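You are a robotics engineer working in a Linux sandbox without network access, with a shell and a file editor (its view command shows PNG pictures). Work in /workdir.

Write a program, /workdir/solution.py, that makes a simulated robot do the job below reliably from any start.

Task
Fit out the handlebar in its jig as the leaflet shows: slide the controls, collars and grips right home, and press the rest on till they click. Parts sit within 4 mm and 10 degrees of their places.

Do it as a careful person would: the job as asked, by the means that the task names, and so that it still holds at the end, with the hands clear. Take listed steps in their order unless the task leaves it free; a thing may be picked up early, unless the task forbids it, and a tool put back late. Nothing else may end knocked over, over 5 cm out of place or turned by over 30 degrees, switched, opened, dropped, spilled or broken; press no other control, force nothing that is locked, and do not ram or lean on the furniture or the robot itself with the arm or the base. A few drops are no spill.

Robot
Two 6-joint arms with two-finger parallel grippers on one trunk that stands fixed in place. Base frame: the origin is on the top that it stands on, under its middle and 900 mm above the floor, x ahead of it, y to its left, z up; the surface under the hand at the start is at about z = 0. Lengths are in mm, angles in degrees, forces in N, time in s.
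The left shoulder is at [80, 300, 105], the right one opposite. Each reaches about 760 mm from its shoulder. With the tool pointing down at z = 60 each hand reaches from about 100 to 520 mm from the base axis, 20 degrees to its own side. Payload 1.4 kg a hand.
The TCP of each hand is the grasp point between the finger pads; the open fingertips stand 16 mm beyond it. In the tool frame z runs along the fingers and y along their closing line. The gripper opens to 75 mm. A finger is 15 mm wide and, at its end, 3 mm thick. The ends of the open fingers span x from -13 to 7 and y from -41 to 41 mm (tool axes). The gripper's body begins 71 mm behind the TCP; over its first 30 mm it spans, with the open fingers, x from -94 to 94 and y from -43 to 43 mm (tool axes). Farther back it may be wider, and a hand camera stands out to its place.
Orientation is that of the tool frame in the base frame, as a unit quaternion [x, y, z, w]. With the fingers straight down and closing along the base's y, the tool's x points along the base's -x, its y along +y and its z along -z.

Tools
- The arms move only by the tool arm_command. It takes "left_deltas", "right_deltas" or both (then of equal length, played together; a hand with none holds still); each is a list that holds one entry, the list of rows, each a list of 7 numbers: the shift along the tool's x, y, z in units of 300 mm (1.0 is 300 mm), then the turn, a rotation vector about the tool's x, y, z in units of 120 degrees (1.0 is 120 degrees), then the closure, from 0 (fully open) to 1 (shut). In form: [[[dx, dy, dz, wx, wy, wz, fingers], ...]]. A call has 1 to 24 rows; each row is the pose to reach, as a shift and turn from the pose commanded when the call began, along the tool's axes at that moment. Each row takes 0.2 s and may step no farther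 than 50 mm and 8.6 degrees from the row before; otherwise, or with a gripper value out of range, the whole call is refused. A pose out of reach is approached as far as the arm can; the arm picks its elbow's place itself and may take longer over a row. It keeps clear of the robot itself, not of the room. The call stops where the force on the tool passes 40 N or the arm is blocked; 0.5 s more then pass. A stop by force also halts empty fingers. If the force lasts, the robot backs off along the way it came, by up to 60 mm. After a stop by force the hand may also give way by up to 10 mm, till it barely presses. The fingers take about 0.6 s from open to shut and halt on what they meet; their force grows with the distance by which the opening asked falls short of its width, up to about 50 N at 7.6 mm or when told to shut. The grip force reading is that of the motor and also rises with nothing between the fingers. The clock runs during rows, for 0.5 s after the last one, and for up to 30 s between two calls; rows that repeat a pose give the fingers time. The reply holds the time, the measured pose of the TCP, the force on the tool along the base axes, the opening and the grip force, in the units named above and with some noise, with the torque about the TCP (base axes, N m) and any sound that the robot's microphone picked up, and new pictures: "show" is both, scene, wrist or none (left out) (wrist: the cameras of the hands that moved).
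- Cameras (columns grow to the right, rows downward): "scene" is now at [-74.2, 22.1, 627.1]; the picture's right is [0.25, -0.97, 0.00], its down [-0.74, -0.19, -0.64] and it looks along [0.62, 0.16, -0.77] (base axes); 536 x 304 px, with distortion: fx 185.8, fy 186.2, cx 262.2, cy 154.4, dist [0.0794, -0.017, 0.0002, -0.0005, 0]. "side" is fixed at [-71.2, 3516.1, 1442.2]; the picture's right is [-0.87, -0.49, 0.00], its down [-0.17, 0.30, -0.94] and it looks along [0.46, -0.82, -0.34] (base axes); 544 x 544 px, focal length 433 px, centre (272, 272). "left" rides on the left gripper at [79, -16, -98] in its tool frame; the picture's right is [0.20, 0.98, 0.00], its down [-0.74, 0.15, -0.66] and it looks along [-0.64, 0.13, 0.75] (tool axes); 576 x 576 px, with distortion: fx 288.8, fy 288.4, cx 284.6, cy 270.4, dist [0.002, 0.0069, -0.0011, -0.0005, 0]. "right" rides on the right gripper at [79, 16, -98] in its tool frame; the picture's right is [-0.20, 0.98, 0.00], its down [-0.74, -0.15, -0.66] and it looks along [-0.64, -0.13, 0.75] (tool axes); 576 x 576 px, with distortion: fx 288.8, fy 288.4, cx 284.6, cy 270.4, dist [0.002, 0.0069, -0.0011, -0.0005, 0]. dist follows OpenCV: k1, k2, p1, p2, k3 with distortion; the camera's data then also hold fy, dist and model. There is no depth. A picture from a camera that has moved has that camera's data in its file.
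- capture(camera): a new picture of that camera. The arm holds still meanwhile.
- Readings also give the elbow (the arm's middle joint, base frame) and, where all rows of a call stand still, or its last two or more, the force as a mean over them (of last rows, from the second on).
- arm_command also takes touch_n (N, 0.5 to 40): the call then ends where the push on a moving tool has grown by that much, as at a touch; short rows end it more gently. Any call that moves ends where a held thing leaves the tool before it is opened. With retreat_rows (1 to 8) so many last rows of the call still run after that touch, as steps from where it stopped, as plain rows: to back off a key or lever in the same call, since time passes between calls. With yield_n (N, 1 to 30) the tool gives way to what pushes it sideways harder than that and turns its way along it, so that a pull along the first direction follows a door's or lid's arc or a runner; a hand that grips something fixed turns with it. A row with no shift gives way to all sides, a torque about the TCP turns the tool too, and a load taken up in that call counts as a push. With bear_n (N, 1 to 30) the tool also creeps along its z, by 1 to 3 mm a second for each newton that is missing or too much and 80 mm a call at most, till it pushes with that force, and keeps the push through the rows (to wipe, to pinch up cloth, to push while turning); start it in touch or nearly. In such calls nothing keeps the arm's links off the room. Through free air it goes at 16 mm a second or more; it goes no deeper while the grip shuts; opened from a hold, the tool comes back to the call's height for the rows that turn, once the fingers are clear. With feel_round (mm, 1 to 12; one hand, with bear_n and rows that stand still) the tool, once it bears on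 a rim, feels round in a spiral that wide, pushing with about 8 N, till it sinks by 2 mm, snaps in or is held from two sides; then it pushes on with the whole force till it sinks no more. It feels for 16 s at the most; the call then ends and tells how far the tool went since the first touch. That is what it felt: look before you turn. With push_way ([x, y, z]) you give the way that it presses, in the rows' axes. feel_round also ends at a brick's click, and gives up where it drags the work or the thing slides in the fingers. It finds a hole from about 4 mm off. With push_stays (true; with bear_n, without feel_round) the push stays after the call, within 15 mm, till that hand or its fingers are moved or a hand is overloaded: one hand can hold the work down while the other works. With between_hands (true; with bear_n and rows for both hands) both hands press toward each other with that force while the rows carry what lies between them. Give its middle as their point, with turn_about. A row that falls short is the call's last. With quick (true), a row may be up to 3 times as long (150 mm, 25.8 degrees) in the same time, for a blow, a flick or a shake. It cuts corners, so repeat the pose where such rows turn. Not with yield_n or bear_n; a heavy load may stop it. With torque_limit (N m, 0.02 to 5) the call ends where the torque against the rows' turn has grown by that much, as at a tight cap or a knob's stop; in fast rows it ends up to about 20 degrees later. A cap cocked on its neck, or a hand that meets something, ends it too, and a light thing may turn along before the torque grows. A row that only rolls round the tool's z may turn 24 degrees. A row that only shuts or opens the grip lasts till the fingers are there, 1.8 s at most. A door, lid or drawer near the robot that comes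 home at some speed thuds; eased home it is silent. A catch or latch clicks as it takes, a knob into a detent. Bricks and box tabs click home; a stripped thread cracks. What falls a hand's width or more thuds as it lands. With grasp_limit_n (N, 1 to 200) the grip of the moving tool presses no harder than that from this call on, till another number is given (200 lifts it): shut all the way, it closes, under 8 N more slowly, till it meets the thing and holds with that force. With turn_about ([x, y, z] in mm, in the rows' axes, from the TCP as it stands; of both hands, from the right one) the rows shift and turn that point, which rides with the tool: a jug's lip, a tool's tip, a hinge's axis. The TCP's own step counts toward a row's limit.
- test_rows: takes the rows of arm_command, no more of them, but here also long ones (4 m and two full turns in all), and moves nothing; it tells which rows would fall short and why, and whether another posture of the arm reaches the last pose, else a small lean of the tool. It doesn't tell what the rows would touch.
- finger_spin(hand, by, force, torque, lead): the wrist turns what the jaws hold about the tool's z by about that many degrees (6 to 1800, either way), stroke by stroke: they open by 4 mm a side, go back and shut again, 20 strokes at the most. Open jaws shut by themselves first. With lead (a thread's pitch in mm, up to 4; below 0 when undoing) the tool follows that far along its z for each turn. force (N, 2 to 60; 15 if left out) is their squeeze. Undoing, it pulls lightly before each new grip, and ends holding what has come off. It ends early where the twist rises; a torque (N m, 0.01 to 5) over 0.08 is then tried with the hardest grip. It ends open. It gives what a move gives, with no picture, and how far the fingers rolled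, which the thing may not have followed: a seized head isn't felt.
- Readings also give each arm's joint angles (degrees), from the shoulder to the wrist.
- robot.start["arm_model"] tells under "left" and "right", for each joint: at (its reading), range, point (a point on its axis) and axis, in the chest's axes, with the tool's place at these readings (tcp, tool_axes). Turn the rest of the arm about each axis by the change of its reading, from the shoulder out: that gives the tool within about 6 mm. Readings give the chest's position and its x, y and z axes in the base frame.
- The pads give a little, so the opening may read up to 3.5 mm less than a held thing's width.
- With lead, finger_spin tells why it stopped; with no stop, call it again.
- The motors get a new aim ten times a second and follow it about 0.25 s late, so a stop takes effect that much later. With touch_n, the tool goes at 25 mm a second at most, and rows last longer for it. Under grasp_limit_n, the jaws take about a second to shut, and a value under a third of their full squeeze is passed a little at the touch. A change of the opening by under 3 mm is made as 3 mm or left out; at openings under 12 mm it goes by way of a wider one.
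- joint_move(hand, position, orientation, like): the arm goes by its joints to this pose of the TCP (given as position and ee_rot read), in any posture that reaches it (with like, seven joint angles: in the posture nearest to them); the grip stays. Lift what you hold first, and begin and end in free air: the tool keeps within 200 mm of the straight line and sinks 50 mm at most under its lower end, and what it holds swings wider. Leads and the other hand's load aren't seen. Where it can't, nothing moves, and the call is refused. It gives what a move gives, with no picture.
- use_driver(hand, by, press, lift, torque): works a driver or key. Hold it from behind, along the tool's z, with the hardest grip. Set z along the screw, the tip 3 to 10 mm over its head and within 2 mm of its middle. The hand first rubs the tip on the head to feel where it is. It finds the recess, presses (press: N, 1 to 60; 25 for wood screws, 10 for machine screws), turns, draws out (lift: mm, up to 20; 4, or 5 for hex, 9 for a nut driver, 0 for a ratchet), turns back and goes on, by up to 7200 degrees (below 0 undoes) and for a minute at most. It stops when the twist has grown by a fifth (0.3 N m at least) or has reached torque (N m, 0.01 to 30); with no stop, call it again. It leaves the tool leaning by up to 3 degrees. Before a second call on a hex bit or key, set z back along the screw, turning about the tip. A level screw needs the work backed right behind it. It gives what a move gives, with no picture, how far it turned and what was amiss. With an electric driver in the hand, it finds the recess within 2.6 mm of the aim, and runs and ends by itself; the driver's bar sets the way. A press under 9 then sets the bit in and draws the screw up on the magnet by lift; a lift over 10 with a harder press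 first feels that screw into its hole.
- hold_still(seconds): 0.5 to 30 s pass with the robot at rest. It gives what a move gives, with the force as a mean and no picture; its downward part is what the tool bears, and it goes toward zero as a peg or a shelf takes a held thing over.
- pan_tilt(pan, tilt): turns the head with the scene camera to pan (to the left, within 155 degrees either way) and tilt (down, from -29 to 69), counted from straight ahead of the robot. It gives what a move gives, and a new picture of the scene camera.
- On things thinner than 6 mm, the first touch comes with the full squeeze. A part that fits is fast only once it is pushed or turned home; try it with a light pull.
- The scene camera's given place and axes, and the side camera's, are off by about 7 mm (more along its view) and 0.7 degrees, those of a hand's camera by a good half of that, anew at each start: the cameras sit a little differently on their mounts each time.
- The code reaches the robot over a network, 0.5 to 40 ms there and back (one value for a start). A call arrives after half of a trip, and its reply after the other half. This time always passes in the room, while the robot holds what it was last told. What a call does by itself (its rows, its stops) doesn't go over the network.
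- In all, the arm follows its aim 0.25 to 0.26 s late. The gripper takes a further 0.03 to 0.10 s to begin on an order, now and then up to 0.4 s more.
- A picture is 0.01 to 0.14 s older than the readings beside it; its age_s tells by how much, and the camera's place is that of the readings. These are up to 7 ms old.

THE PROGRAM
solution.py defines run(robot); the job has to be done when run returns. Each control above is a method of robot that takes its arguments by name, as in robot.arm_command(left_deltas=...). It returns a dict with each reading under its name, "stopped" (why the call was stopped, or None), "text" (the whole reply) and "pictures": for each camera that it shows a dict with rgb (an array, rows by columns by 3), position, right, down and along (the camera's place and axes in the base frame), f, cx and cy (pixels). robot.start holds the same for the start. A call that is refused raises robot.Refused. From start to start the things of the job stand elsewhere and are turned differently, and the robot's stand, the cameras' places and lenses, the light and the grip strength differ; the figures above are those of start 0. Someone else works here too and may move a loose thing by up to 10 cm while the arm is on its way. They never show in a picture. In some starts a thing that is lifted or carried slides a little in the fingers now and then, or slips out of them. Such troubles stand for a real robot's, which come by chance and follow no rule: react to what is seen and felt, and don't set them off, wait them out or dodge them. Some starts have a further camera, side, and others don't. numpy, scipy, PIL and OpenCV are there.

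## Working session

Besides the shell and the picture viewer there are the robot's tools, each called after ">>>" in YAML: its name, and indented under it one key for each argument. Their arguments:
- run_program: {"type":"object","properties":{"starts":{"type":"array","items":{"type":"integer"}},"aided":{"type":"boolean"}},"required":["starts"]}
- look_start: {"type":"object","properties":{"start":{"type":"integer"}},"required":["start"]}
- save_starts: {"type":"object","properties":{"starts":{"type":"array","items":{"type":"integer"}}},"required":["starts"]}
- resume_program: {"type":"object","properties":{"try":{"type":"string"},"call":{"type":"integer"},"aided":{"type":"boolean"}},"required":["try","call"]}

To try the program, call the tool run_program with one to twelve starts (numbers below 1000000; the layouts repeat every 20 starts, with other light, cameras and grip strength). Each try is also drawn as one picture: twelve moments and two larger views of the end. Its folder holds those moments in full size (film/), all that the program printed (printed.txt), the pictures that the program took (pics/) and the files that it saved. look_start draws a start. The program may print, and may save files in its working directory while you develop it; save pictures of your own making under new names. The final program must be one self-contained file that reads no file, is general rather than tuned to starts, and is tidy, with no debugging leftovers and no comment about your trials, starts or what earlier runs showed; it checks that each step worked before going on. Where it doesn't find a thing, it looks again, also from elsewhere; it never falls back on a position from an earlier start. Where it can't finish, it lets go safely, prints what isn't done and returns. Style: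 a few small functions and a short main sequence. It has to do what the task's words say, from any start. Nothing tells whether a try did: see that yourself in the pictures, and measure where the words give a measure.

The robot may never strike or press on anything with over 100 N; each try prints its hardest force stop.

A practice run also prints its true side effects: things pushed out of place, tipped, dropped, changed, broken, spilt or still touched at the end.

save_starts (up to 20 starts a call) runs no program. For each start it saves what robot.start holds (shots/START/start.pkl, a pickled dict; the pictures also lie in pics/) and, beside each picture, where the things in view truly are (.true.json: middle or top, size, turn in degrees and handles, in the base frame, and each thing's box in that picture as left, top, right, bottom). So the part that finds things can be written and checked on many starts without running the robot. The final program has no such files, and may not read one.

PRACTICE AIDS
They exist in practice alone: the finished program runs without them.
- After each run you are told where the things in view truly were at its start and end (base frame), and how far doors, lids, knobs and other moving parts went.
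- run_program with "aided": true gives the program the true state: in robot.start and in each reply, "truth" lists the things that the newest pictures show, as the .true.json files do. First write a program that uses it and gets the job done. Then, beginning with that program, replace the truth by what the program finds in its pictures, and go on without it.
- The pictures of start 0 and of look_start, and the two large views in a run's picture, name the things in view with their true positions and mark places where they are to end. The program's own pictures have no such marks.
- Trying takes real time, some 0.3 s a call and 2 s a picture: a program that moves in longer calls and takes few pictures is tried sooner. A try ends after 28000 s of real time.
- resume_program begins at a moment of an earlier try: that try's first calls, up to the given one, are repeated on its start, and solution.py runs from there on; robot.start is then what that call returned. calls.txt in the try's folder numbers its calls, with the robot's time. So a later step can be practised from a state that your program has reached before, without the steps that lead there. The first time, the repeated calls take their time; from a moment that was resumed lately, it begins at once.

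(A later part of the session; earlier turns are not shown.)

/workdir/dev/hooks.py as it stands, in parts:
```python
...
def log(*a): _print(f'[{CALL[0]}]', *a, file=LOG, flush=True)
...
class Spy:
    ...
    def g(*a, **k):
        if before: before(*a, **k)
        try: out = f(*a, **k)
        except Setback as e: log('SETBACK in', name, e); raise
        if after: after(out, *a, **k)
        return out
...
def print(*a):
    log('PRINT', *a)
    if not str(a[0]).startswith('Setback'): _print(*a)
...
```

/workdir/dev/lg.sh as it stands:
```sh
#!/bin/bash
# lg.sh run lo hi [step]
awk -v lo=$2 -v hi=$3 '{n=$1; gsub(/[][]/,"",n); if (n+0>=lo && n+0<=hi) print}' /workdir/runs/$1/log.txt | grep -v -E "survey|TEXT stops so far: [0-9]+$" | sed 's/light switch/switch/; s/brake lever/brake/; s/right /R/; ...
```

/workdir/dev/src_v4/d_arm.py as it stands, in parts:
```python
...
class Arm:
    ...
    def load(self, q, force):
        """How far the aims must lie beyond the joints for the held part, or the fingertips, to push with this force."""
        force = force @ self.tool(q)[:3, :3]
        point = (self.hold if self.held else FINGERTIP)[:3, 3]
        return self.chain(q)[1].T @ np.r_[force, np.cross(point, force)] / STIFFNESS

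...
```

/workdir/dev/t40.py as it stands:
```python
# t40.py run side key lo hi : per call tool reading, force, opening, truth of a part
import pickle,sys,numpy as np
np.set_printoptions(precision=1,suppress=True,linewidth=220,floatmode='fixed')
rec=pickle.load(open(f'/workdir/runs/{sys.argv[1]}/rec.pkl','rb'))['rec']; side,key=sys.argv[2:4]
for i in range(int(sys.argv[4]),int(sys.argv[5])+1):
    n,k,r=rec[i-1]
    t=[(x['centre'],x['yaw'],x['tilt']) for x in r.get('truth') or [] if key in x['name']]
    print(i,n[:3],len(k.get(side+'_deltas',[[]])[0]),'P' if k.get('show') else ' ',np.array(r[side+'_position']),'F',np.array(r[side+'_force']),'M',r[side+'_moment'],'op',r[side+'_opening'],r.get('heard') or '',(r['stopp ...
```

```bash
cd /workdir; export OMP_NUM_THREADS=1 OPENBLAS_NUM_THREADS=1; python dev/t40.py 012_start21 right key 131 260 2>/dev/null | awk '{print}' | grep -E "P |snap|F \[.* [12][0-9]\.[0-9]\] M" | cut -c1-170 | tail -22; dev/lg.sh 017_start51 633 900 | grep -E "press|PRINT|PLAN|seen" | cut -c1-150 | tail -12
```

```text
131 arm 2 P [204.4  60.8 135.0] F [0.5 0.0 0.1] M [-0.02, -0.04, -0.04] op 12.8   [([211.0, 70.0, 124.0], -89.0, 12)]
134 arm 2 P [204.0  59.7 128.0] F [-0.4  2.9  3.9] M [-0.06, -0.01, 0.01] op 12.8   [([211.0, 69.0, 118.0], -89.0, 12)]
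136 arm 2 P [204.8  58.8 134.5] F [ 0.7 -4.2 -2.7] M [0.03, -0.04, 0.01] op 12.8   [([212.0, 68.0, 124.0], -89.0, 12)]
138 arm 2 P [203.9  60.4 130.2] F [-0.2  0.2  0.4] M [-0.01, -0.02, 0.03] op 12.8   [([211.0, 69.0, 119.0], -89.0, 12)]
140 arm 2   [202.7  60.6 123.8] F [-3.9  0.7 10.4] M [0.01, -0.03, -0.05] op 12.4   
141 arm 2 P [202.7  60.6 123.8] F [-3.2  1.7  9.6] M [0.04, -0.01, -0.04] op 12.4   [([210.0, 70.0, 115.0], -87.0, 11)]
143 arm 2 P [202.0  61.9 124.2] F [-3.2 -5.4  3.2] M [0.06, 0.06, 0.03] op 12.8   [([209.0, 71.0, 115.0], -90.0, 15)]
145 arm 2 P [202.5  61.5 124.6] F [-4.8 -1.2  2.8] M [0.09, 0.04, -0.01] op 12.8   [([210.0, 71.0, 116.0], -90.0, 16)]
147 arm 2 P [202.7  61.3 124.5] F [-4.7  0.5  5.1] M [-0.03, 0.05, -0.03] op 12.8   [([210.0, 71.0, 116.0], -90.0, 16)]
149 arm 2 P [202.8  61.3 124.6] F [-5.2  2.0  5.2] M [0.04, 0.03, 0.01] op 12.8   [([210.0, 71.0, 116.0], -90.0, 16)]
152 arm 2 P [200.0  63.6 121.6] F [-3.6 -8.1  9.3] M [0.04, -0.05, -0.06] op 12.8   [([209.0, 72.0, 115.0], -91.0, 22)]
153 arm 7   [200.5  62.2 121.2] F [-6.7 -0.2 15.1] M [-0.05, -0.12, -0.12] op 12.4   
154 arm 11   [200.0  61.8 120.6] F [-6.7 -6.4 20.0] M [0.07, -0.17, -0.15] op 12.4   
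155 arm 10   [198.8  62.1 116.5] F [-7.9 -5.5 24.6] M [0.13, -0.31, -0.15] op 12.4   
156 arm 12   [197.7  60.6 114.0] F [-5.6 -1.4 27.6] M [-0.01, -0.35, -0.05] op 12.4   
160 arm 2 P [202.1  61.2 124.3] F [ 0.4 -0.9 -0.7] M [0.05, 0.04, -0.02] op 12.8   [([210.0, 71.0, 116.0], -89.0, 17)]
163 arm 2 P [205.8  60.8 168.1] F [-0.7 -4.9 -2.3] M [0.02, 0.03, -0.01] op 20.8   [([210.0, 70.0, 115.0], -147.0, 0)]
[657] >> press
[670] seen key q j59 69 rel [-0.3 0.2 2. 0.1 1.1 -0. ] tcp [46.5 -1.5 75.4] f [-2.1 3.4 -3.9] op 0.0 d [-0.8 -0.2 -0.3] -117 t 0
[670] PRINT Setback: the key is not home.
[678] PRINT Not fitted: key, lamp, Rsignal, Lsignal
```

```bash
cd /workdir; export OMP_NUM_THREADS=1 OPENBLAS_NUM_THREADS=1; dev/lg.sh 017_start51 350 404 | grep -v "TEXT joint F" | cut -c1-170; ls runs/017_start51; ls runs/017_start51/film
```

```text
[351] held display q j59 72 72 rel [-2.4 -4.3 12.1 -3.7 3.4 -0.5] tcp [-0.1 6.2 27.8] f [2.3 -2.2 1.3] op 48.7 d [-2. -0.2 -0.9] -91 t 5
[353] held display q j60 72 69 rel [-0.1 -2. 12.6 -4.1 3.4 0.4] tcp [-0.1 6.2 27.8] f [1.2 -0.4 0.3] op 48.7 d [-1.3 -0.5 -0.4] -90 t 5
[355] held display q j60 71 72 rel [-1.6 -1.9 14. -4.3 3.6 0.3] tcp [-0.2 6.2 27.8] f [0.3 -0.8 -0.5] op 48.7 d [-1.8 0.4 -0.9] -90 t 6
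[359] held display q j58 60 56 rel [-0.1 0.2 2. 0.3 -0.1 0.1] tcp [-0.1 6.3 27.9] f [-0.8 -0.2 3.6] op 48.7 d [-1.9 -0.1 -0.8] -90 t 1
[359] >> press
[363] TEXT arm_c heard: snap F [1.8, -1.2, 21.9] [-0.9, 0.8, -0.3]
[365] >> let_go
[370] seen display q j63 81 rel [-0.1 0.4 1.1 -1.5 0.1 0.2] tcp [-1.4 7.8 66.3] f [-2.4 0.8 -1.9] op 59.7 d [-1.9 -0.6 -1. ] -90 t 0
[371] >> pick
[371] PLAN cover Rt 733.0 lean 20 [1, 0] 53.8
[373] seen cover q 92 rel [52.9 -346.7 -92.1 -0.2 -0.8 0.6] tcp [-6.5 1.5 50.4] f [1.5 -0.6 1.6] op 69.6 d [-2.8 0.6 -1.2] -90 t 0
[376] seen cover q 79 rel [52.8 -348.7 -91.6 -0.4 -0.8 0.2] tcp [-3.2 0.4 23.4] f [0.2 0.3 2.3] op 69.6 d [-2.7 2.6 -1.6] -90 t 0
[378] seen cover q 80 rel [52.3 -347.3 -91.4 -0.4 -0.7 0.2] tcp [-7.2 -0.2 20.1] f [0.2 -0.3 -0.2] op 69.6 d [-2.2 1.3 -1.9] -90 t 0
[380] seen cover q 81 rel [52.7 -347.3 -91.4 -0.4 -0.8 0.3] tcp [-4. -0.2 23. ] f [1.1 0. 0.1] op 69.6 d [-2.6 1.2 -1.8] -90 t 0
[383] held cover q 83 83 rel [50.7 -348.2 -61.1 -1. -0.6 0. ] tcp [-4. 0.2 22.9] f [1. 0.6 -1.9] op 53.1 d [-2.6 1.1 -2.2] -90 t 0
[385] held cover q j64 82 83 rel [3.4 1.7 36.3 1.2 -0.4 -0.3] tcp [-3.8 0.1 22.8] f [0.7 0.8 2. ] op 53.1 d [-3.4 -0.5 0.4] -90 t 2
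[385] >> insert
[387] held cover q j60 83 86 rel [0.2 -2.1 7.9 3. 3. 0.3] tcp [-3.6 0.3 22.7] f [1.3 5.5 1.5] op 53.1 d [-2.6 -0.5 0.9] -90 t 4
[389] held cover q j62 87 82 rel [0.6 -3.2 12.5 2.8 3.2 -0.1] tcp [-3.5 0.3 22.6] f [0.2 -0.4 -1. ] op 53.1 d [-2. -0.4 0.3] -90 t 4
[391] held cover q j63 87 85 rel [1.9 -2.6 12.8 2.7 2.9 -0.4] tcp [-3.3 0.2 22.5] f [-1. -2. -0.8] op 53.1 d [-2.3 -0. -0. ] -90 t 4
[395] held cover q j55 88 87 rel [0.2 0.7 0.9 0.5 -0.1 -0.2] tcp [-3.3 -0. 22.4] f [0.7 -1.3 1.7] op 53.1 d [-2.2 -0.6 0.8] -90 t 1
[395] >> press
[397] TEXT arm_c heard: snap F [-1.2, -1.1, -0.3] [1.9, 4.0, 16.0]
[399] >> let_go
[404] seen cover q j64 87 rel [0.2 0.1 0.5 -0.2 -0.1 -0.2] tcp [-8.5 -2.7 64.7] f [-1.9 -4.5 -2.3] op 64.1 d [-2.2 -0.1 0.3] -90 t 0
[404] >> pick
[404] PLAN key Rt 800.8 lean 20 [30, 0] 13.6
calls.txt
film
film.png
log.txt
pics
printed.txt
rec.pkl
solution.py
00_0s.png
01_35s.png
02_100s.png
03_163s.png
04_231s.png
05_324s.png
06_456s.png
07_629s.png
08_822s.png
09_1015s.png
10_1191s.png
11_1351s.png
```

```bash
cd /workdir; export OMP_NUM_THREADS=1 OPENBLAS_NUM_THREADS=1; n=$(grep "PLAN right end cap" runs/017_start39/log.txt | head -1 | sed 's/^\[\([0-9]*\)\].*/\1/'); W=175 dev/lg.sh 017_start39 $n 440 | grep -v "TEXT joint F" | grep -v ">> pick"
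```

```text
[351] seen Lgrip q j56 91 rel [0. -0.9 -1.6 -0.8 1.1 -0.3] tcp [-3.1 9.4 50.4] f [-1.4 -1.2 -1.6] op 42.2 d [-0. 0.9 0.6] 179 t 90
[351] PLAN Rend cap right t 665.6 lean 30 [82, 90] 31.4
[353] seen Rend cap q 75 rel [-7.9 -105.6 -65.6 -0.1 0. -0.5] tcp [2.6 18.7 39.1] f [0. 0.2 1.9] op 47.1 d [-2.1 -6.4 -0.4] 2 t 90
[356] seen Rend cap q 66 rel [-9.5 -105.7 -64.6 0.1 -0. 0.5] tcp [-1. 11.9 6.1] f [-0.4 0.2 2.2] op 47.1 d [-0.5 -6.3 -1.4] 2 t 90
[358] seen Rend cap q 63 rel [-9.2 -105.1 -64. 0.1 -0. 0.9] tcp [0.8 12.2 8. ] f [-0.2 0.1 -1.8] op 47.1 d [-0.8 -7. -2. ] 2 t 90
[360] seen Rend cap q 62 rel [-8.8 -104.6 -64.9 0.1 0. 1. ] tcp [-0.4 13.6 8.6] f [0.2 0.6 -0.4] op 47.1 d [-1.2 -7.5 -1.1] 2 t 90
[363] SETBACK in pick the hand met something on its way
[363] PRINT Setback: the hand met something on its way.
[363] >> recover
[365] held Rend cap q 71 70 rel [-10.5 -105.3 -64.8 0.4 1.6 1.2] tcp [0.4 13. 9.1] f [0.3 1.1 -4.8] op 33.8 d [0.5 -6.7 -1.2] -177 t 90
[367] SETBACK in recover the hand met something on its way
[367] PRINT Setback: the hand met something on its way.
[367] >> recover
[369] held Rend cap q 57 56 rel [-11.8 -106.2 -57.3 1. 3.5 2.1] tcp [0.5 12.4 10.5] f [0. 0.3 -1.7] op 30.8 d [0.7 -5.9 -1.7] -163 t 90
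[370] >> recover
[375] held Rend cap q 51 63 rel [-3.5 -22.9 2.9 0.9 -0. 1.2] tcp [0.4 12.4 10.5] f [-1.3 -0.3 -1.5] op 30.8 d [0.5 -6.1 -0.9] -22 t 89
[375] >> thread
[377] held Rend cap q 50 59 rel [-2. -10.3 1.6 0.4 0.1 0.9] tcp [0.3 12.4 10.5] f [-1.8 -1.7 -1. ] op 30.8 d [1. -5.7 -0.6] -27 t 89
[379] held Rend cap q 57 57 rel [0.2 -11.1 1.5 0.1 -0.1 0.3] tcp [0.3 12.3 10.5] f [0.8 0.1 0.8] op 30.8 d [-0.2 -4.9 -0.5] -33 t 88
[381] held Rend cap q 58 55 rel [-0.3 -12.1 -0.6 0.3 -0.2 0.4] tcp [0.3 12.3 10.5] f [-0.7 -0.4 -1.1] op 30.8 d [0.3 -4.9 -1.4] -33 t 88
[383] held Rend cap q 50 73 rel [0.6 4.5 0.5 6. -3.8 -0.1] tcp [-0.1 11. 12.9] f [-0.6 -1.5 -0.4] op 30.8 d [0.4 -5.6 0.6] -15 t 89
[383] PLAN Lend cap left t 722.6 lean 18 [-89, -90] 31.4
[385] seen Lend cap q 66 rel [-8.7 75.7 -66.6 -0.1 0. 0.5] tcp [-3.3 10. 43.4] f [0.1 -0.3 1.7] op 47.1 d [-1.3 -0.7 0.6] 148 t 90
[388] seen Lend cap q 68 rel [-8.9 74.8 -66.6 0. -0. 0.3] tcp [0.1 8.9 11.7] f [-0.5 0.7 2. ] op 47.1 d [-1.1 0.2 0.6] 162 t 90
[391] held Lend cap q 67 70 rel [-11. 74.9 -34.7 -0.3 0.1 0.4] tcp [0.2 8.8 12. ] f [-0.1 -1.4 -1.2] op 30.8 d [-0. 0.1 0.7] 167 t 90
[393] held Lend cap q 74 74 rel [-2.4 24.2 0.5 -0.6 0.1 0.5] tcp [0.2 8.7 12.1] f [0.5 1.2 -2.2] op 30.8 d [-0.6 0.8 0.5] -157 t 90
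[393] >> thread
[395] held Lend cap q 79 80 rel [-0.7 12.9 -0.1 -0.5 -0.1 0.4] tcp [0.1 8.7 12.1] f [0.9 0.7 0.8] op 30.8 d [-1.3 0.1 1.1] -136 t 90
[397] held Lend cap q 80 78 rel [-0.8 11.5 -0.1 0.1 0.1 0.2] tcp [0.1 8.8 12.1] f [1.5 1.4 0.1] op 30.8 d [-1.2 0.5 1.1] -105 t 89
[399] held Lend cap q 80 76 rel [-0.3 -0.4 -0.9 -0.1 -0.1 0. ] tcp [0.4 8.8 12.1] f [1.1 1.5 -0.3] op 30.8 d [-0.7 0.4 0.9] -118 t 89
[399] >> press
[402] TEXT arm_c heard: snap, snap F [1.3, 19.8, -3.6] [-0.4, -20.0, -3.9]
[404] >> let_go
[409] seen Rend cap q j65 96 rel [-0.2 1.2 -0.2 0.1 -0. 0.4] tcp [1.1 16.2 47.1] f [-0.8 0.3 -1. ] op 41.8 d [0.2 -1.2 0.2] -1 t 90
[409] >> let_go
[414] seen Lend cap q j61 100 rel [0.3 -2. -1.4 -0.1 0.2 0.2] tcp [-1.4 12.7 51.8] f [-3.3 -1.3 -2.1] op 41.8 d [-0.3 1. 1.4] 178 t 90
[415] PLAN display Lt 778.5 lean 20 [-91, -90] 49.6
[417] seen display q 78 rel [121.4 87.3 -94.7 -0.2 0.1 -0.3] tcp [-1.9 3.7 58.3] f [-0.2 -0.6 2.3] op 65.7 d [0.6 0.7 0.8] -90 t 0
[420] seen display q 81 rel [122.2 87.4 -94.5 0.1 -0.1 0. ] tcp [-1.1 5.6 28.5] f [-0.3 1.4 4.6] op 65.7 d [-0.2 0.6 0.6] -90 t 0
[422] seen display q 80 rel [121.2 86. -94.6 0.2 -0. -0.1] tcp [-1.1 5.7 28.1] f [1.5 2.3 7.4] op 65.7 d [0.8 2. 0.7] -90 t 0
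[424] seen display q 80 rel [121.7 86.1 -94.4 0.2 -0. -0.2] tcp [-1. 6.3 27.8] f [0.2 0.8 2.4] op 65.7 d [0.3 2. 0.5] -90 t 0
[427] held display q 83 84 rel [123.1 87.5 -66.8 0.9 0. -0.1] tcp [0.1 5.7 28.4] f [-1.4 -0.8 -1.9] op 48.6 d [-0.2 -0.4 -1.1] -90 t 1
[429] held display q j62 76 76 rel [1.9 -0.6 23.3 0.1 -0.6 0.8] tcp [0.1 5.7 28.3] f [1.6 -1.1 -0.1] op 48.6 d [0.1 -1.4 -1.2] -89 t 1
[429] >> insert
[431] held display q j56 72 74 rel [-1.7 -3.9 11.9 -4.5 3.4 0.1] tcp [0.2 5.4 28.5] f [2.5 -1.8 1.5] op 48.6 d [0.3 -1.7 -1.7] -90 t 5
[433] held display q j54 71 69 rel [-0.9 -2.3 12.6 -4.4 3.1 0.2] tcp [0.3 5.3 28.6] f [1. -1.4 -0.5] op 48.6 d [0.5 -1.2 -1.4] -90 t 5
[435] held display q j60 71 71 rel [-1.1 -2.4 13.3 -3.9 3.5 0.1] tcp [0.2 5.5 28.6] f [0.8 0.1 -0.5] op 48.6 d [0.7 -1.1 -1.2] -90 t 5
[439] held display q j54 74 75 rel [0.3 1. 2.4 -1.2 -0.1 0.3] tcp [0.2 4.7 28.9] f [-1.3 -0.1 3.9] op 48.6 d [0.7 -2.1 -1.3] -90 t 0
[439] >> press
```

```bash
cd /workdir; export OMP_NUM_THREADS=1 OPENBLAS_NUM_THREADS=1; python dev/rp.py /tmp/a.png 2.2 3 -f 017_start39:353:180,60,400,280 :356:180,150,400,370 :360 :375 :383 :391; python - <<'E'
import pickle
rec=pickle.load(open('/workdir/runs/017_start39/rec.pkl','rb'))['rec']; last=None
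for i,(n,k,r) in enumerate(rec):
    t=[x['centre'] for x in r.get('truth') or [] if 'cap' in x['name'] and x['centre'][1]>100]
    if t and i>395 and t!=last: print(i+1,t,end='; '); last=t
    if 'pop' in str(r.get('heard')) or 'thud' in str(r.get('heard')): print(i+1,r['heard'])
E
```

```text
397 [[248.0, 292.0, 95.0]]; 398 [[249.0, 280.0, 94.0]]; 402 [[250.0, 279.0, 94.0]]; 419 [[251.0, 279.0, 94.0]]; 425 [[252.0, 279.0, 94.0]]; 437 [[251.0, 280.0, 92.0]]; 438 [[250.0, 279.0, 94.0]]; 477 [[250.0, 280.0, 92.0]]; 478 [[250.0, 279.0, 94.0]]; 511 [[249.0, 279.0, 94.0]]; 512 [[250.0, 279.0, 94.0]]; 515 [[251.0, 279.0, 94.0]]; 520 [[248.0, 279.0, 94.0]]; 521 [[250.0, 279.0, 93.0]]; 526 [[250.0, 279.0, 94.0]]; 552 [[251.0, 279.0, 94.0]]; 559 [[251.0, 279.0, 95.0]]; 561 [[250.0, 279.0, 94.0]]; 583 [[251.0, 279.0, 94.0]]; 587 [[250.0, 279.0, 94.0]]; 590 [[250.0, 279.0, 93.0]]; 591 [[251.0, 279.0, 94.0]]; 594 [[251.0, 279.0, 95.0]]; 596 [[251.0, 279.0, 94.0]]; 599 [[250.0, 279.0, 94.0]]; 624 [[249.0, 279.0, 94.0]]; 625 [[250.0, 279.0, 94.0]]; 628 [[251.0, 279.0, 94.0]]; 636 [[250.0, 279.0, 94.0]]; 642 [[250.0, 279.0, 93.0]]; 643 [[250.0, 279.0, 94.0]]; 645 [[251.0, 279.0, 92.0]]; 647 [[250.0, 279.0, 94.0]]; 653 [[251.0, 279.0, 94.0]]; 654 [[249.0, 279.0, 94.0]]; 655 [[251.0, 279.0, 94.0]]; 658 [[250.0, 279.0, 94.0]]; 662 [[250.0, 279.0, 93.0]]; 663 [[249.0, 279.0, 94.0]]; 664 [[250.0, 279.0, 94.0]]; 673 [[251.0, 280.0, 92.0]]; 674 [[251.0, 279.0, 94.0]]; 679 [[250.0, 279.0, 94.0]]; 687 [[250.0, 279.0, 95.0]]; 689 [[250.0, 279.0, 94.0]]; 691 [[251.0, 279.0, 94.0]]; 692 [[251.0, 279.0, 93.0]]; 694 [[251.0, 279.0, 92.0]]; 695 [[251.0, 280.0, 91.0]]; 696 [[251.0, 280.0, 92.0]]; 697 [[250.0, 280.0, 92.0]]; 699 [[251.0, 279.0, 94.0]]; 713 [[250.0, 279.0, 94.0]]; 715 [[252.0, 333.0,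 23.0]]; 715 pop
804 [[252.0, 332.0, 23.0]]; 
```

View /tmp/a.png

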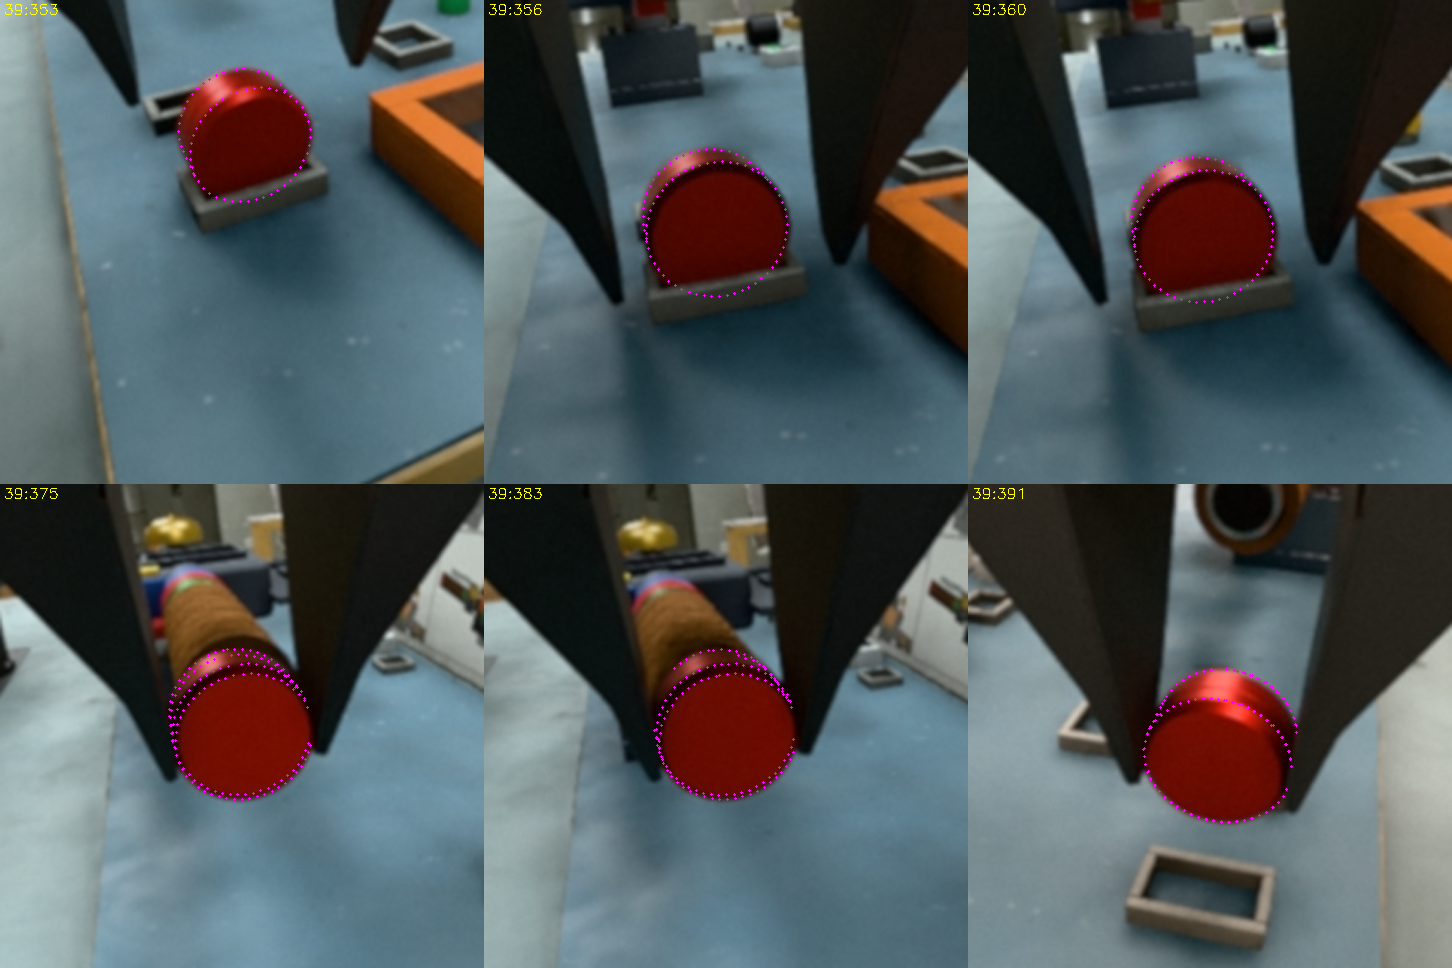

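```bash
cd /workdir; export OMP_NUM_THREADS=1 OPENBLAS_NUM_THREADS=1; n=$(grep "PLAN brake" runs/017_start39/log.txt | sed -n 2p | sed 's/^\[\([0-9]*\)\].*/\1/'); W=175 dev/lg.sh 017_start39 $n 730 | grep -v "TEXT joint F" | grep -v ">> pick"; for s in 34 40 48 49; do n=$(grep "PLAN brake" runs/017_start$s/log.txt | tail -1 | sed 's/^\[\([0-9]*\)\].*/\1/'); W=175 dev/lg.sh 017_start$s $n 900 | grep -E "seen|held"; echo; done
```

```text
[703] PLAN brake Lt 1416.9 lean 34 [-90, -90] 58.2
[705] seen brake q 74 rel [1.1 -0.9 1.5 -2.2 9.7 -2.3] tcp [6.9 6.7 43.5] f [-1. 0.7 -0.9] op 74.1 d [-0.3 1.6 -4.1] -90 t 10
[708] UNSEEN brake q 37 rel [1.1 -0.9 1.5 -2.2 9.7 -2.3] tcp [14.5 6.2 11.5] f [0.8 0.6 1.3] op 74.1 d [-0.3 1.6 -4.1] -90 t 10
[710] seen brake q 45 rel [-0.5 -5.2 0.4 -4.2 9.2 -2.9] tcp [15.4 11.8 11.3] f [-0.5 -0.7 1.4] op 74.1 d [1.1 6.4 -3. ] -90 t 10
[712] UNSEEN brake q 39 rel [-0.5 -5.2 0.4 -4.2 9.2 -2.9] tcp [15.6 7.7 10.8] f [-1.2 -0.6 0.5] op 74.1 d [1.1 6.4 -3. ] -90 t 10
[714] held brake q 47 58 rel [0.5 -5.5 0.9 -7.5 11.1 -6.7] tcp [11.7 8.3 11. ] f [0.2 -0.1 -0.7] op 57.8 d [-2.5 10.2 -2.6] -90 t 10
[714] >> slide
[715] TEXT arm_c heard: pop F [0.3, 3.9, -2.5] [-0.2, 1.6, -1.4]
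[716] held brake q 34 40 rel [-0.2 -5.7 -0.2 -1.6 -0.7 -2.3] tcp [11.7 8.3 11. ] f [0.4 2.5 -2.4] op 57.8 d [-3.4 8.3 2.1] -85 t 2
[716] >> let_go
[721] seen brake q 54 rel [1. -3. -0.3 -3.2 11.7 -1.5] tcp [-0.5 12.5 49.6] f [-1.4 -0.4 -3. ] op 67.6 d [-1.9 5.4 -1.3] -89 t 10
[721] PRINT Setback: the brake is not home.
[721] >> recover
[724] PLAN brake Lt 1452.7 lean 34 [-90, -90] 58.2
[726] seen brake q 71 rel [-0.4 0.6 1.5 -3. 9.3 -1.6] tcp [7. 2.6 43.3] f [0.3 -0.2 2.6] op 73.7 d [-0.7 1.8 -3.1] -89 t 10
[729] UNSEEN brake q 26 rel [-0.4 0.6 1.5 -3. 9.3 -1.6] tcp [14. 7. 10.2] f [-0.1 0.5 1.6] op 73.7 d [-0.7 1.8 -3.1] -89 t 10
[633] seen brake q 51 rel [0.6 -1.6 1.9 -3.3 12.3 -3.7] tcp [2. 10. 41.7] f [-2.4 1.1 -1.9] op 73.9 d [-1.4 4.3 -4.5] -91 t 10
[638] held brake q 74 61 rel [0. -1.1 1.1 -1.2 11.1 -1. ] tcp [13. 6.9 9.5] f [0.6 2.7 3.4] op 58.5 d [-1.9 2. -3.7] -90 t 10
[640] held brake q 49 51 rel [-0.9 -2.4 2.4 -0.4 -1.8 -3.4] tcp [13.3 7.7 8.8] f [-1. 2.8 -0.9] op 58.3 d [-2.5 4.6 -0.3] -89 t 1
[645] seen brake q 73 rel [0.7 0.8 1.6 -2.8 10. -2. ] tcp [6. 12.5 49.6] f [-1.5 -0.8 -1.9] op 68.4 d [-2.9 0.8 -4.2] -90 t 10

[591] seen brake q 53 rel [-0.2 1.8 2.2 -3.6 8.6 -0.5] tcp [8.2 2.7 43.8] f [-2. 0.7 -1.5] op 74.1 d [0.3 -0.7 -4.9] -90 t 10
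[598] held brake q 68 42 rel [-1.4 2. 1.5 -2.4 11.4 -1.8] tcp [14. 7.6 10.9] f [0.4 3. 4.4] op 58.9 d [1.4 -0.5 -4. ] -89 t 10
[600] held brake q 43 46 rel [-2.5 0.8 1.8 -0.1 -0.1 -1. ] tcp [14. 7.6 10.9] f [1. 4.4 1.8] op 58.2 d [0.2 1. -1.9] -87 t 1
[605] seen brake q 72 rel [-0.1 1.2 1.2 -2.3 9.3 -0.7] tcp [2.9 15.5 47.8] f [-1.4 -0.7 -2.3] op 68.3 d [-0.8 0.8 -3.8] -89 t 10

[657] seen brake q 78 rel [0.1 -0.2 2.3 -1.8 10.1 -2.1] tcp [7.8 8.5 41. ] f [-2. 1.2 -1.2] op 74.1 d [-0.3 1.7 -4.9] -90 t 10
[659] seen brake q 76 rel [1.2 -0.1 1.8 -1.7 10.6 -1.4] tcp [13. 7.7 10.6] f [-1.8 -0.5 -1.3] op 74.1 d [-1.2 1.2 -4.4] -90 t 10
[661] held brake q 77 71 rel [0.8 -0.2 2. -1.5 10.8 -1.1] tcp [13.3 8. 10.5] f [-2.1 -0.7 0.2] op 58.9 d [-0.7 1.3 -3.6] -90 t 10
[663] held brake q 41 39 rel [-0.5 -1.8 1.7 -0.6 -0. -0.4] tcp [13.3 8. 10.5] f [-0.1 4.2 -0.6] op 58.9 d [-0.6 2.4 -0.8] -88 t 1
[668] seen brake q 49 rel [0.7 2. 2.3 -3.6 9.9 -0.3] tcp [4.1 11.1 49.1] f [1.2 -1.6 -0.3] op 68.8 d [-1.5 -0.9 -4.9] -89 t 10

[646] seen brake q 48 rel [1.6 -7.3 -1.6 -0.3 10.1 -1.5] tcp [4.9 15.5 46.4] f [-1.6 1.1 -1.9] op 74.2 d [0.3 7.4 0.1] -91 t 10
[648] seen brake q j55 51 rel [-1.2 -3.4 -1.8 -1.5 9.6 -2.4] tcp [9.9 4. 42.7] f [-2.8 0.4 -1.1] op 74.2 d [2.9 4. 0.2] -91 t 10
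[653] held brake q 51 54 rel [-0.4 -3.5 -1.3 -5.2 9.5 -3. ] tcp [11.7 6.6 11.2] f [0.1 2.9 3.8] op 58.0 d [-0.1 6. -1.4] -89 t 10
[655] held brake q 53 31 rel [1. -4.6 1.5 -4. 0.1 -1.3] tcp [11.5 6.3 10.8] f [-0.2 5.3 -2.1] op 58.0 d [-2.4 6. 0.4] -88 t 1
[660] seen brake q 56 rel [-0. -2.6 -0.8 -1.6 9.1 -1. ] tcp [5.7 13.7 49.8] f [-1.2 -0.4 -1.4] op 68.0 d [-0. 3.6 -1.8] -90 t 10
```

```bash
cd /workdir; export OMP_NUM_THREADS=1 OPENBLAS_NUM_THREADS=1; cat > dev/t43.py <<'E'
# brake tilt history
import pickle,sys,glob,itertools
for d in sorted(glob.glob(f'/workdir/runs/{sys.argv[1]}_start*/rec.pkl')):
    rec=pickle.load(open(d,'rb'))['rec']; S=[]
    for i,(n,k,r) in enumerate(rec):
        t=[x for x in r.get('truth') or [] if 'brake' in x['name']]
        if t and k.get('show') and t[0]['centre'][2]>80 and t[0]['centre'][1]<208: S.append((i+1,r['time'],t[0]['tilt'],t[0]['centre'],t[0]['foot_top_z']))
    print(d[-10:-8],' '.join('%d:%d°x%d'%(g[0][0],k,len(g)) for k,g in ((k,list(g)) for k,g in itertools.groupby(S,key=lambda s:s[2])))[:260], S[-1][3:] if S else '')
E
python dev/t43.py 017; python dev/t43.py 014
```

```text
32 152:1°x2 159:10°x21 209:9°x5 229:10°x111 547:11°x1 549:10°x9 572:11°x1 574:10°x8 598:11°x1 600:10°x3 610:11°x1 612:10°x2 618:11°x1 620:10°x5 638:11°x1 640:10°x9 663:11°x1 665:10°x7 688:11°x1 690:10°x4 702:11°x1 704:10°x1 706:11°x5 721:10°x1 723:11°x1 727:10°x1 ([268.0, 204.0, 85.0], [58.0, 112.0])
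34 143:1°x2 150:9°x26 219:10°x141 640:1°x1 645:10°x1 ([265.0, 201.0, 86.0], [60.0, 113.0])
39 135:1°x2 142:8°x9 162:9°x20 217:10°x163 716:2°x1 721:10°x4 733:0°x1 738:8°x4 749:1°x1 754:10°x5 768:1°x1 773:8°x6 789:1°x1 794:9°x3 804:8°x1 806:2°x1 811:8°x1 ([267.0, 201.0, 87.0], [61.0, 113.0])
40 131:1°x1 136:10°x23 190:9°x4 208:10°x82 443:9°x1 445:10°x51 600:1°x1 605:10°x1 ([266.0, 202.0, 86.0], [60.0, 113.0])
44 133:1°x1 138:8°x9 159:9°x16 202:10°x112 561:11°x1 563:10°x2 569:11°x1 571:10°x4 583:11°x1 585:10°x3 593:11°x1 595:10°x6 610:11°x1 612:10°x7 632:11°x1 634:10°x2 640:11°x1 642:10°x2 648:11°x1 650:10°x15 ([267.0, 200.0, 86.0], [60.0, 113.0])
45 131:1°x1 136:9°x27 207:10°x231 ([267.0, 200.0, 86.0], [60.0, 113.0])
46 144:1°x2 151:9°x26 217:10°x51 357:14°x1 366:11°x1 376:14°x3 ([267.0, 201.0, 84.0], [54.0, 113.0])
47  
48 141:1°x1 143:2°x1 148:9°x40 258:10°x64 451:9°x1 459:10°x45 599:11°x1 601:10°x21 663:1°x1 668:10°x1 ([266.0, 201.0, 86.0], [59.0, 113.0])
49 175:1°x1 177:2°x1 182:9°x29 260:10°x132 655:1°x1 660:10°x1 ([267.0, 201.0, 86.0], [60.0, 113.0])
50 156:2°x2 163:9°x24 230:10°x173 ([260.0, 191.0, 86.0], [60.0, 113.0])
51 138:1°x1 143:10°x165 ([266.0, 201.0, 86.0], [60.0, 113.0])
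32 136:1°x1 140:10°x25 200:9°x4 211:10°x68 389:9°x1 417:10°x6 ([268.0, 201.0, 86.0], [60.0, 113.0])
33 131:1°x2 137:9°x26 200:10°x69 ([267.0, 200.0, 87.0], [60.0, 113.0])
34 130:1°x2 136:9°x27 201:10°x100 480:11°x1 482:10°x7 501:11°x1 503:10°x21 559:11°x1 561:10°x23 624:11°x1 626:10°x51 759:11°x1 761:10°x29 ([267.0, 201.0, 86.0], [60.0, 113.0])
35 137:2°x2 143:8°x11 171:9°x15 209:10°x67 399:9°x1 401:10°x6 418:9°x1 422:10°x54 565:11°x1 567:10°x5 581:11°x1 583:10°x98 ([267.0, 201.0, 86.0], [60.0, 113.0])
36  
37 135:2°x1 139:9°x31 213:10°x62 ([267.0, 200.0, 87.0], [60.0, 113.0])
38 136:1°x1 140:8°x4 151:7°x1 153:1°x1 157:8°x7 173:9°x23 229:10°x26 ([268.0, 201.0, 87.0], [60.0, 113.0])
39 149:1°x1 153:10°x22 207:9°x9 227:10°x168 ([267.0, 201.0, 87.0], [60.0, 113.0])
40 209:1°x2 215:9°x4 226:1°x1 230:8°x14 261:9°x20 311:10°x100 619:9°x1 625:10°x164 ([267.0, 201.0, 86.0], [60.0, 113.0])
41 141:1°x2 147:10°x20 194:9°x1 196:10°x1 200:9°x4 211:10°x23 ([268.0, 201.0, 87.0], [60.0, 113.0])
42 146:2°x1 150:10°x29 214:9°x5 229:10°x72 ([267.0, 201.0, 87.0], [60.0, 113.0])
43 143:1°x1 145:2°x1 149:9°x27 216:10°x22 ([267.0, 201.0, 87.0], [60.0, 113.0])
```

```bash
cd /workdir; export OMP_NUM_THREADS=1 OPENBLAS_NUM_THREADS=1; cat > dev/t44.py <<'E'
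import pickle,sys,glob,itertools,re
for s in sys.argv[2:]:
    d=f'/workdir/runs/{sys.argv[1]}_start{s}'
    rec=pickle.load(open(d+'/rec.pkl','rb'))['rec']; S=[]
    for i,(n,k,r) in enumerate(rec):
        t=[x for x in r.get('truth') or [] if 'brake' in x['name']]
        if t and k.get('show') and t[0]['centre'][2]>80 and t[0]['centre'][1]<208: S.append((i+1,r['time'],'t%d y%d c%d,%d,%d f%d,%d'%(t[0]['tilt'],t[0]['yaw'],*t[0]['centre'],*t[0]['foot_top_z'])))
    marks=re.findall(r'\[(\d+)\] PLAN (left collar|left grip|right end cap|display)',open(d+'/log.txt').read())
    print(s,marks); print('   ',' | '.join('%d(%ds) %s x%d'%(g[0][0],g[0][1],k,len(g)) for k,g in ((k,list(g)) for k,g in itertools.groupby(S,key=lambda s:s[2])))[:700])
E
python dev/t44.py 017 34 39 44 49 51
```

```text
34 [('180', 'left collar'), ('248', 'left grip'), ('260', 'left grip'), ('286', 'right end cap'), ('390', 'display')]
    143(312s) t1 y-89 c266,203,90 f68,112 x1 | 145(317s) t1 y-89 c266,201,90 f68,112 x1 | 150(323s) t9 y-89 c267,201,87 f61,113 x8 | 168(358s) t9 y-89 c266,201,86 f60,113 x1 | 170(361s) t9 y-90 c267,202,86 f59,112 x1 | 172(365s) t9 y-90 c267,202,85 f59,112 x2 | 179(377s) t9 y-90 c267,201,87 f61,113 x3 | 188(395s) t9 y-89 c266,201,87 f61,113 x5 | 198(413s) t9 y-90 c268,200,87 f61,113 x6 | 219(449s) t10 y-90 c268,200,87 f60,113 x8 | 236(485s) t10 y-90 c267,201,85 f58,113 x1 | 238(488s) t10 y-90 c268,201,85 f58,112 x1 | 240(492s) t10 y-90 c267,201,85 f58,112 x1 | 242(498s) t10 y-90 c268,201,85 f58,112 x1 | 247(504s) t10 y-90 c268,201,87 f60,113 x11 | 277(561s) t10 y-90 c267,201,87 f60,113 x1 | 279(
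39 [('174', 'left collar'), ('276', 'left grip'), ('292', 'left grip'), ('306', 'left grip'), ('317', 'left grip'), ('327', 'left grip'), ('351', 'right end cap'), ('415', 'display')]
    135(291s) t1 y-89 c267,203,90 f69,112 x1 | 137(297s) t1 y-88 c266,201,89 f67,111 x1 | 142(303s) t8 y-88 c265,202,87 f61,113 x9 | 162(342s) t9 y-89 c266,202,86 f60,112 x1 | 164(345s) t9 y-89 c266,202,87 f61,113 x1 | 166(351s) t9 y-89 c267,202,86 f60,112 x1 | 168(356s) t9 y-89 c267,202,85 f59,112 x1 | 173(362s) t9 y-89 c267,201,87 f61,113 x8 | 191(399s) t9 y-89 c266,202,87 f61,113 x1 | 193(402s) t9 y-89 c266,201,88 f61,114 x1 | 195(405s) t9 y-90 c267,201,89 f62,115 x1 | 197(412s) t9 y-90 c267,200,89 f62,115 x1 | 202(418s) t9 y-90 c267,201,87 f60,113 x4 | 217(443s) t10 y-90 c268,201,87 f60,113 x10 | 256(502s) t10 y-90 c268,201,86 f60,113 x5 | 266(525s) t10 y-90 c267,201,85 f58,112 x1 | 268(528s
44 [('168', 'left collar'), ('222', 'left grip'), ('232', 'left grip'), ('257', 'right end cap'), ('315', 'display')]
    133(294s) t1 y-88 c267,201,91 f69,113 x1 | 138(300s) t8 y-89 c267,201,87 f61,113 x8 | 157(337s) t8 y-89 c266,202,86 f60,112 x1 | 159(341s) t9 y-89 c267,202,86 f59,112 x1 | 162(348s) t9 y-89 c267,202,85 f59,112 x1 | 167(354s) t9 y-89 c267,201,87 f61,113 x3 | 175(370s) t9 y-89 c266,201,87 f61,113 x7 | 192(400s) t9 y-89 c266,201,87 f60,113 x4 | 202(418s) t10 y-89 c266,201,87 f60,113 x4 | 210(436s) t10 y-90 c267,201,86 f59,113 x1 | 212(439s) t10 y-90 c267,201,85 f58,112 x3 | 221(455s) t10 y-90 c268,201,87 f60,113 x8 | 246(499s) t10 y-90 c267,201,87 f60,113 x2 | 250(505s) t10 y-90 c267,201,87 f60,114 x1 | 252(511s) t10 y-90 c267,200,87 f60,114 x1 | 257(517s) t10 y-90 c267,201,87 f60,113 x9 | 283(
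49 [('217', 'left collar'), ('286', 'left grip'), ('298', 'left grip'), ('329', 'right end cap'), ('383', 'display')]
    175(382s) t1 y-89 c268,202,91 f70,113 x1 | 177(387s) t2 y-89 c268,200,91 f69,114 x1 | 182(394s) t9 y-90 c267,201,87 f61,113 x10 | 205(441s) t9 y-89 c267,201,86 f59,112 x1 | 207(445s) t9 y-90 c267,202,85 f59,112 x3 | 216(460s) t9 y-90 c267,201,87 f61,113 x3 | 225(477s) t9 y-89 c266,201,87 f61,113 x6 | 238(505s) t9 y-90 c268,200,87 f61,113 x1 | 243(511s) t9 y-90 c268,200,87 f60,113 x5 | 260(541s) t10 y-90 c268,200,87 f60,113 x7 | 276(574s) t10 y-90 c267,201,86 f59,113 x2 | 280(584s) t10 y-90 c268,201,85 f58,112 x1 | 285(590s) t10 y-90 c268,201,87 f60,113 x12 | 318(651s) t10 y-90 c267,201,87 f60,114 x1 | 320(654s) t10 y-90 c267,200,88 f61,115 x1 | 322(657s) t10 y-90 c268,200,87 f61,114 x1 | 324
51 [('169', 'left collar'), ('240', 'left grip'), ('275', 'right end cap'), ('335', 'display')]
    138(300s) t1 y-89 c267,201,92 f69,114 x1 | 143(307s) t10 y-90 c267,201,87 f60,113 x6 | 158(336s) t10 y-89 c266,201,86 f59,113 x1 | 160(340s) t10 y-90 c267,201,86 f59,113 x1 | 163(347s) t10 y-90 c268,202,85 f58,112 x1 | 168(353s) t10 y-90 c268,201,87 f60,113 x7 | 185(387s) t10 y-90 c267,201,87 f60,113 x1 | 187(391s) t10 y-90 c267,201,87 f61,114 x1 | 189(394s) t10 y-89 c266,201,88 f61,115 x1 | 191(400s) t10 y-89 c266,201,87 f61,114 x1 | 196(406s) t10 y-89 c266,201,87 f60,113 x7 | 218(444s) t10 y-90 c267,201,87 f60,113 x5 | 228(467s) t10 y-90 c267,201,86 f59,113 x1 | 230(470s) t10 y-90 c267,201,85 f58,112 x3 | 239(486s) t10 y-90 c268,201,87 f60,113 x11 | 264(539s) t10 y-90 c267,201,87 f60,114 x
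```

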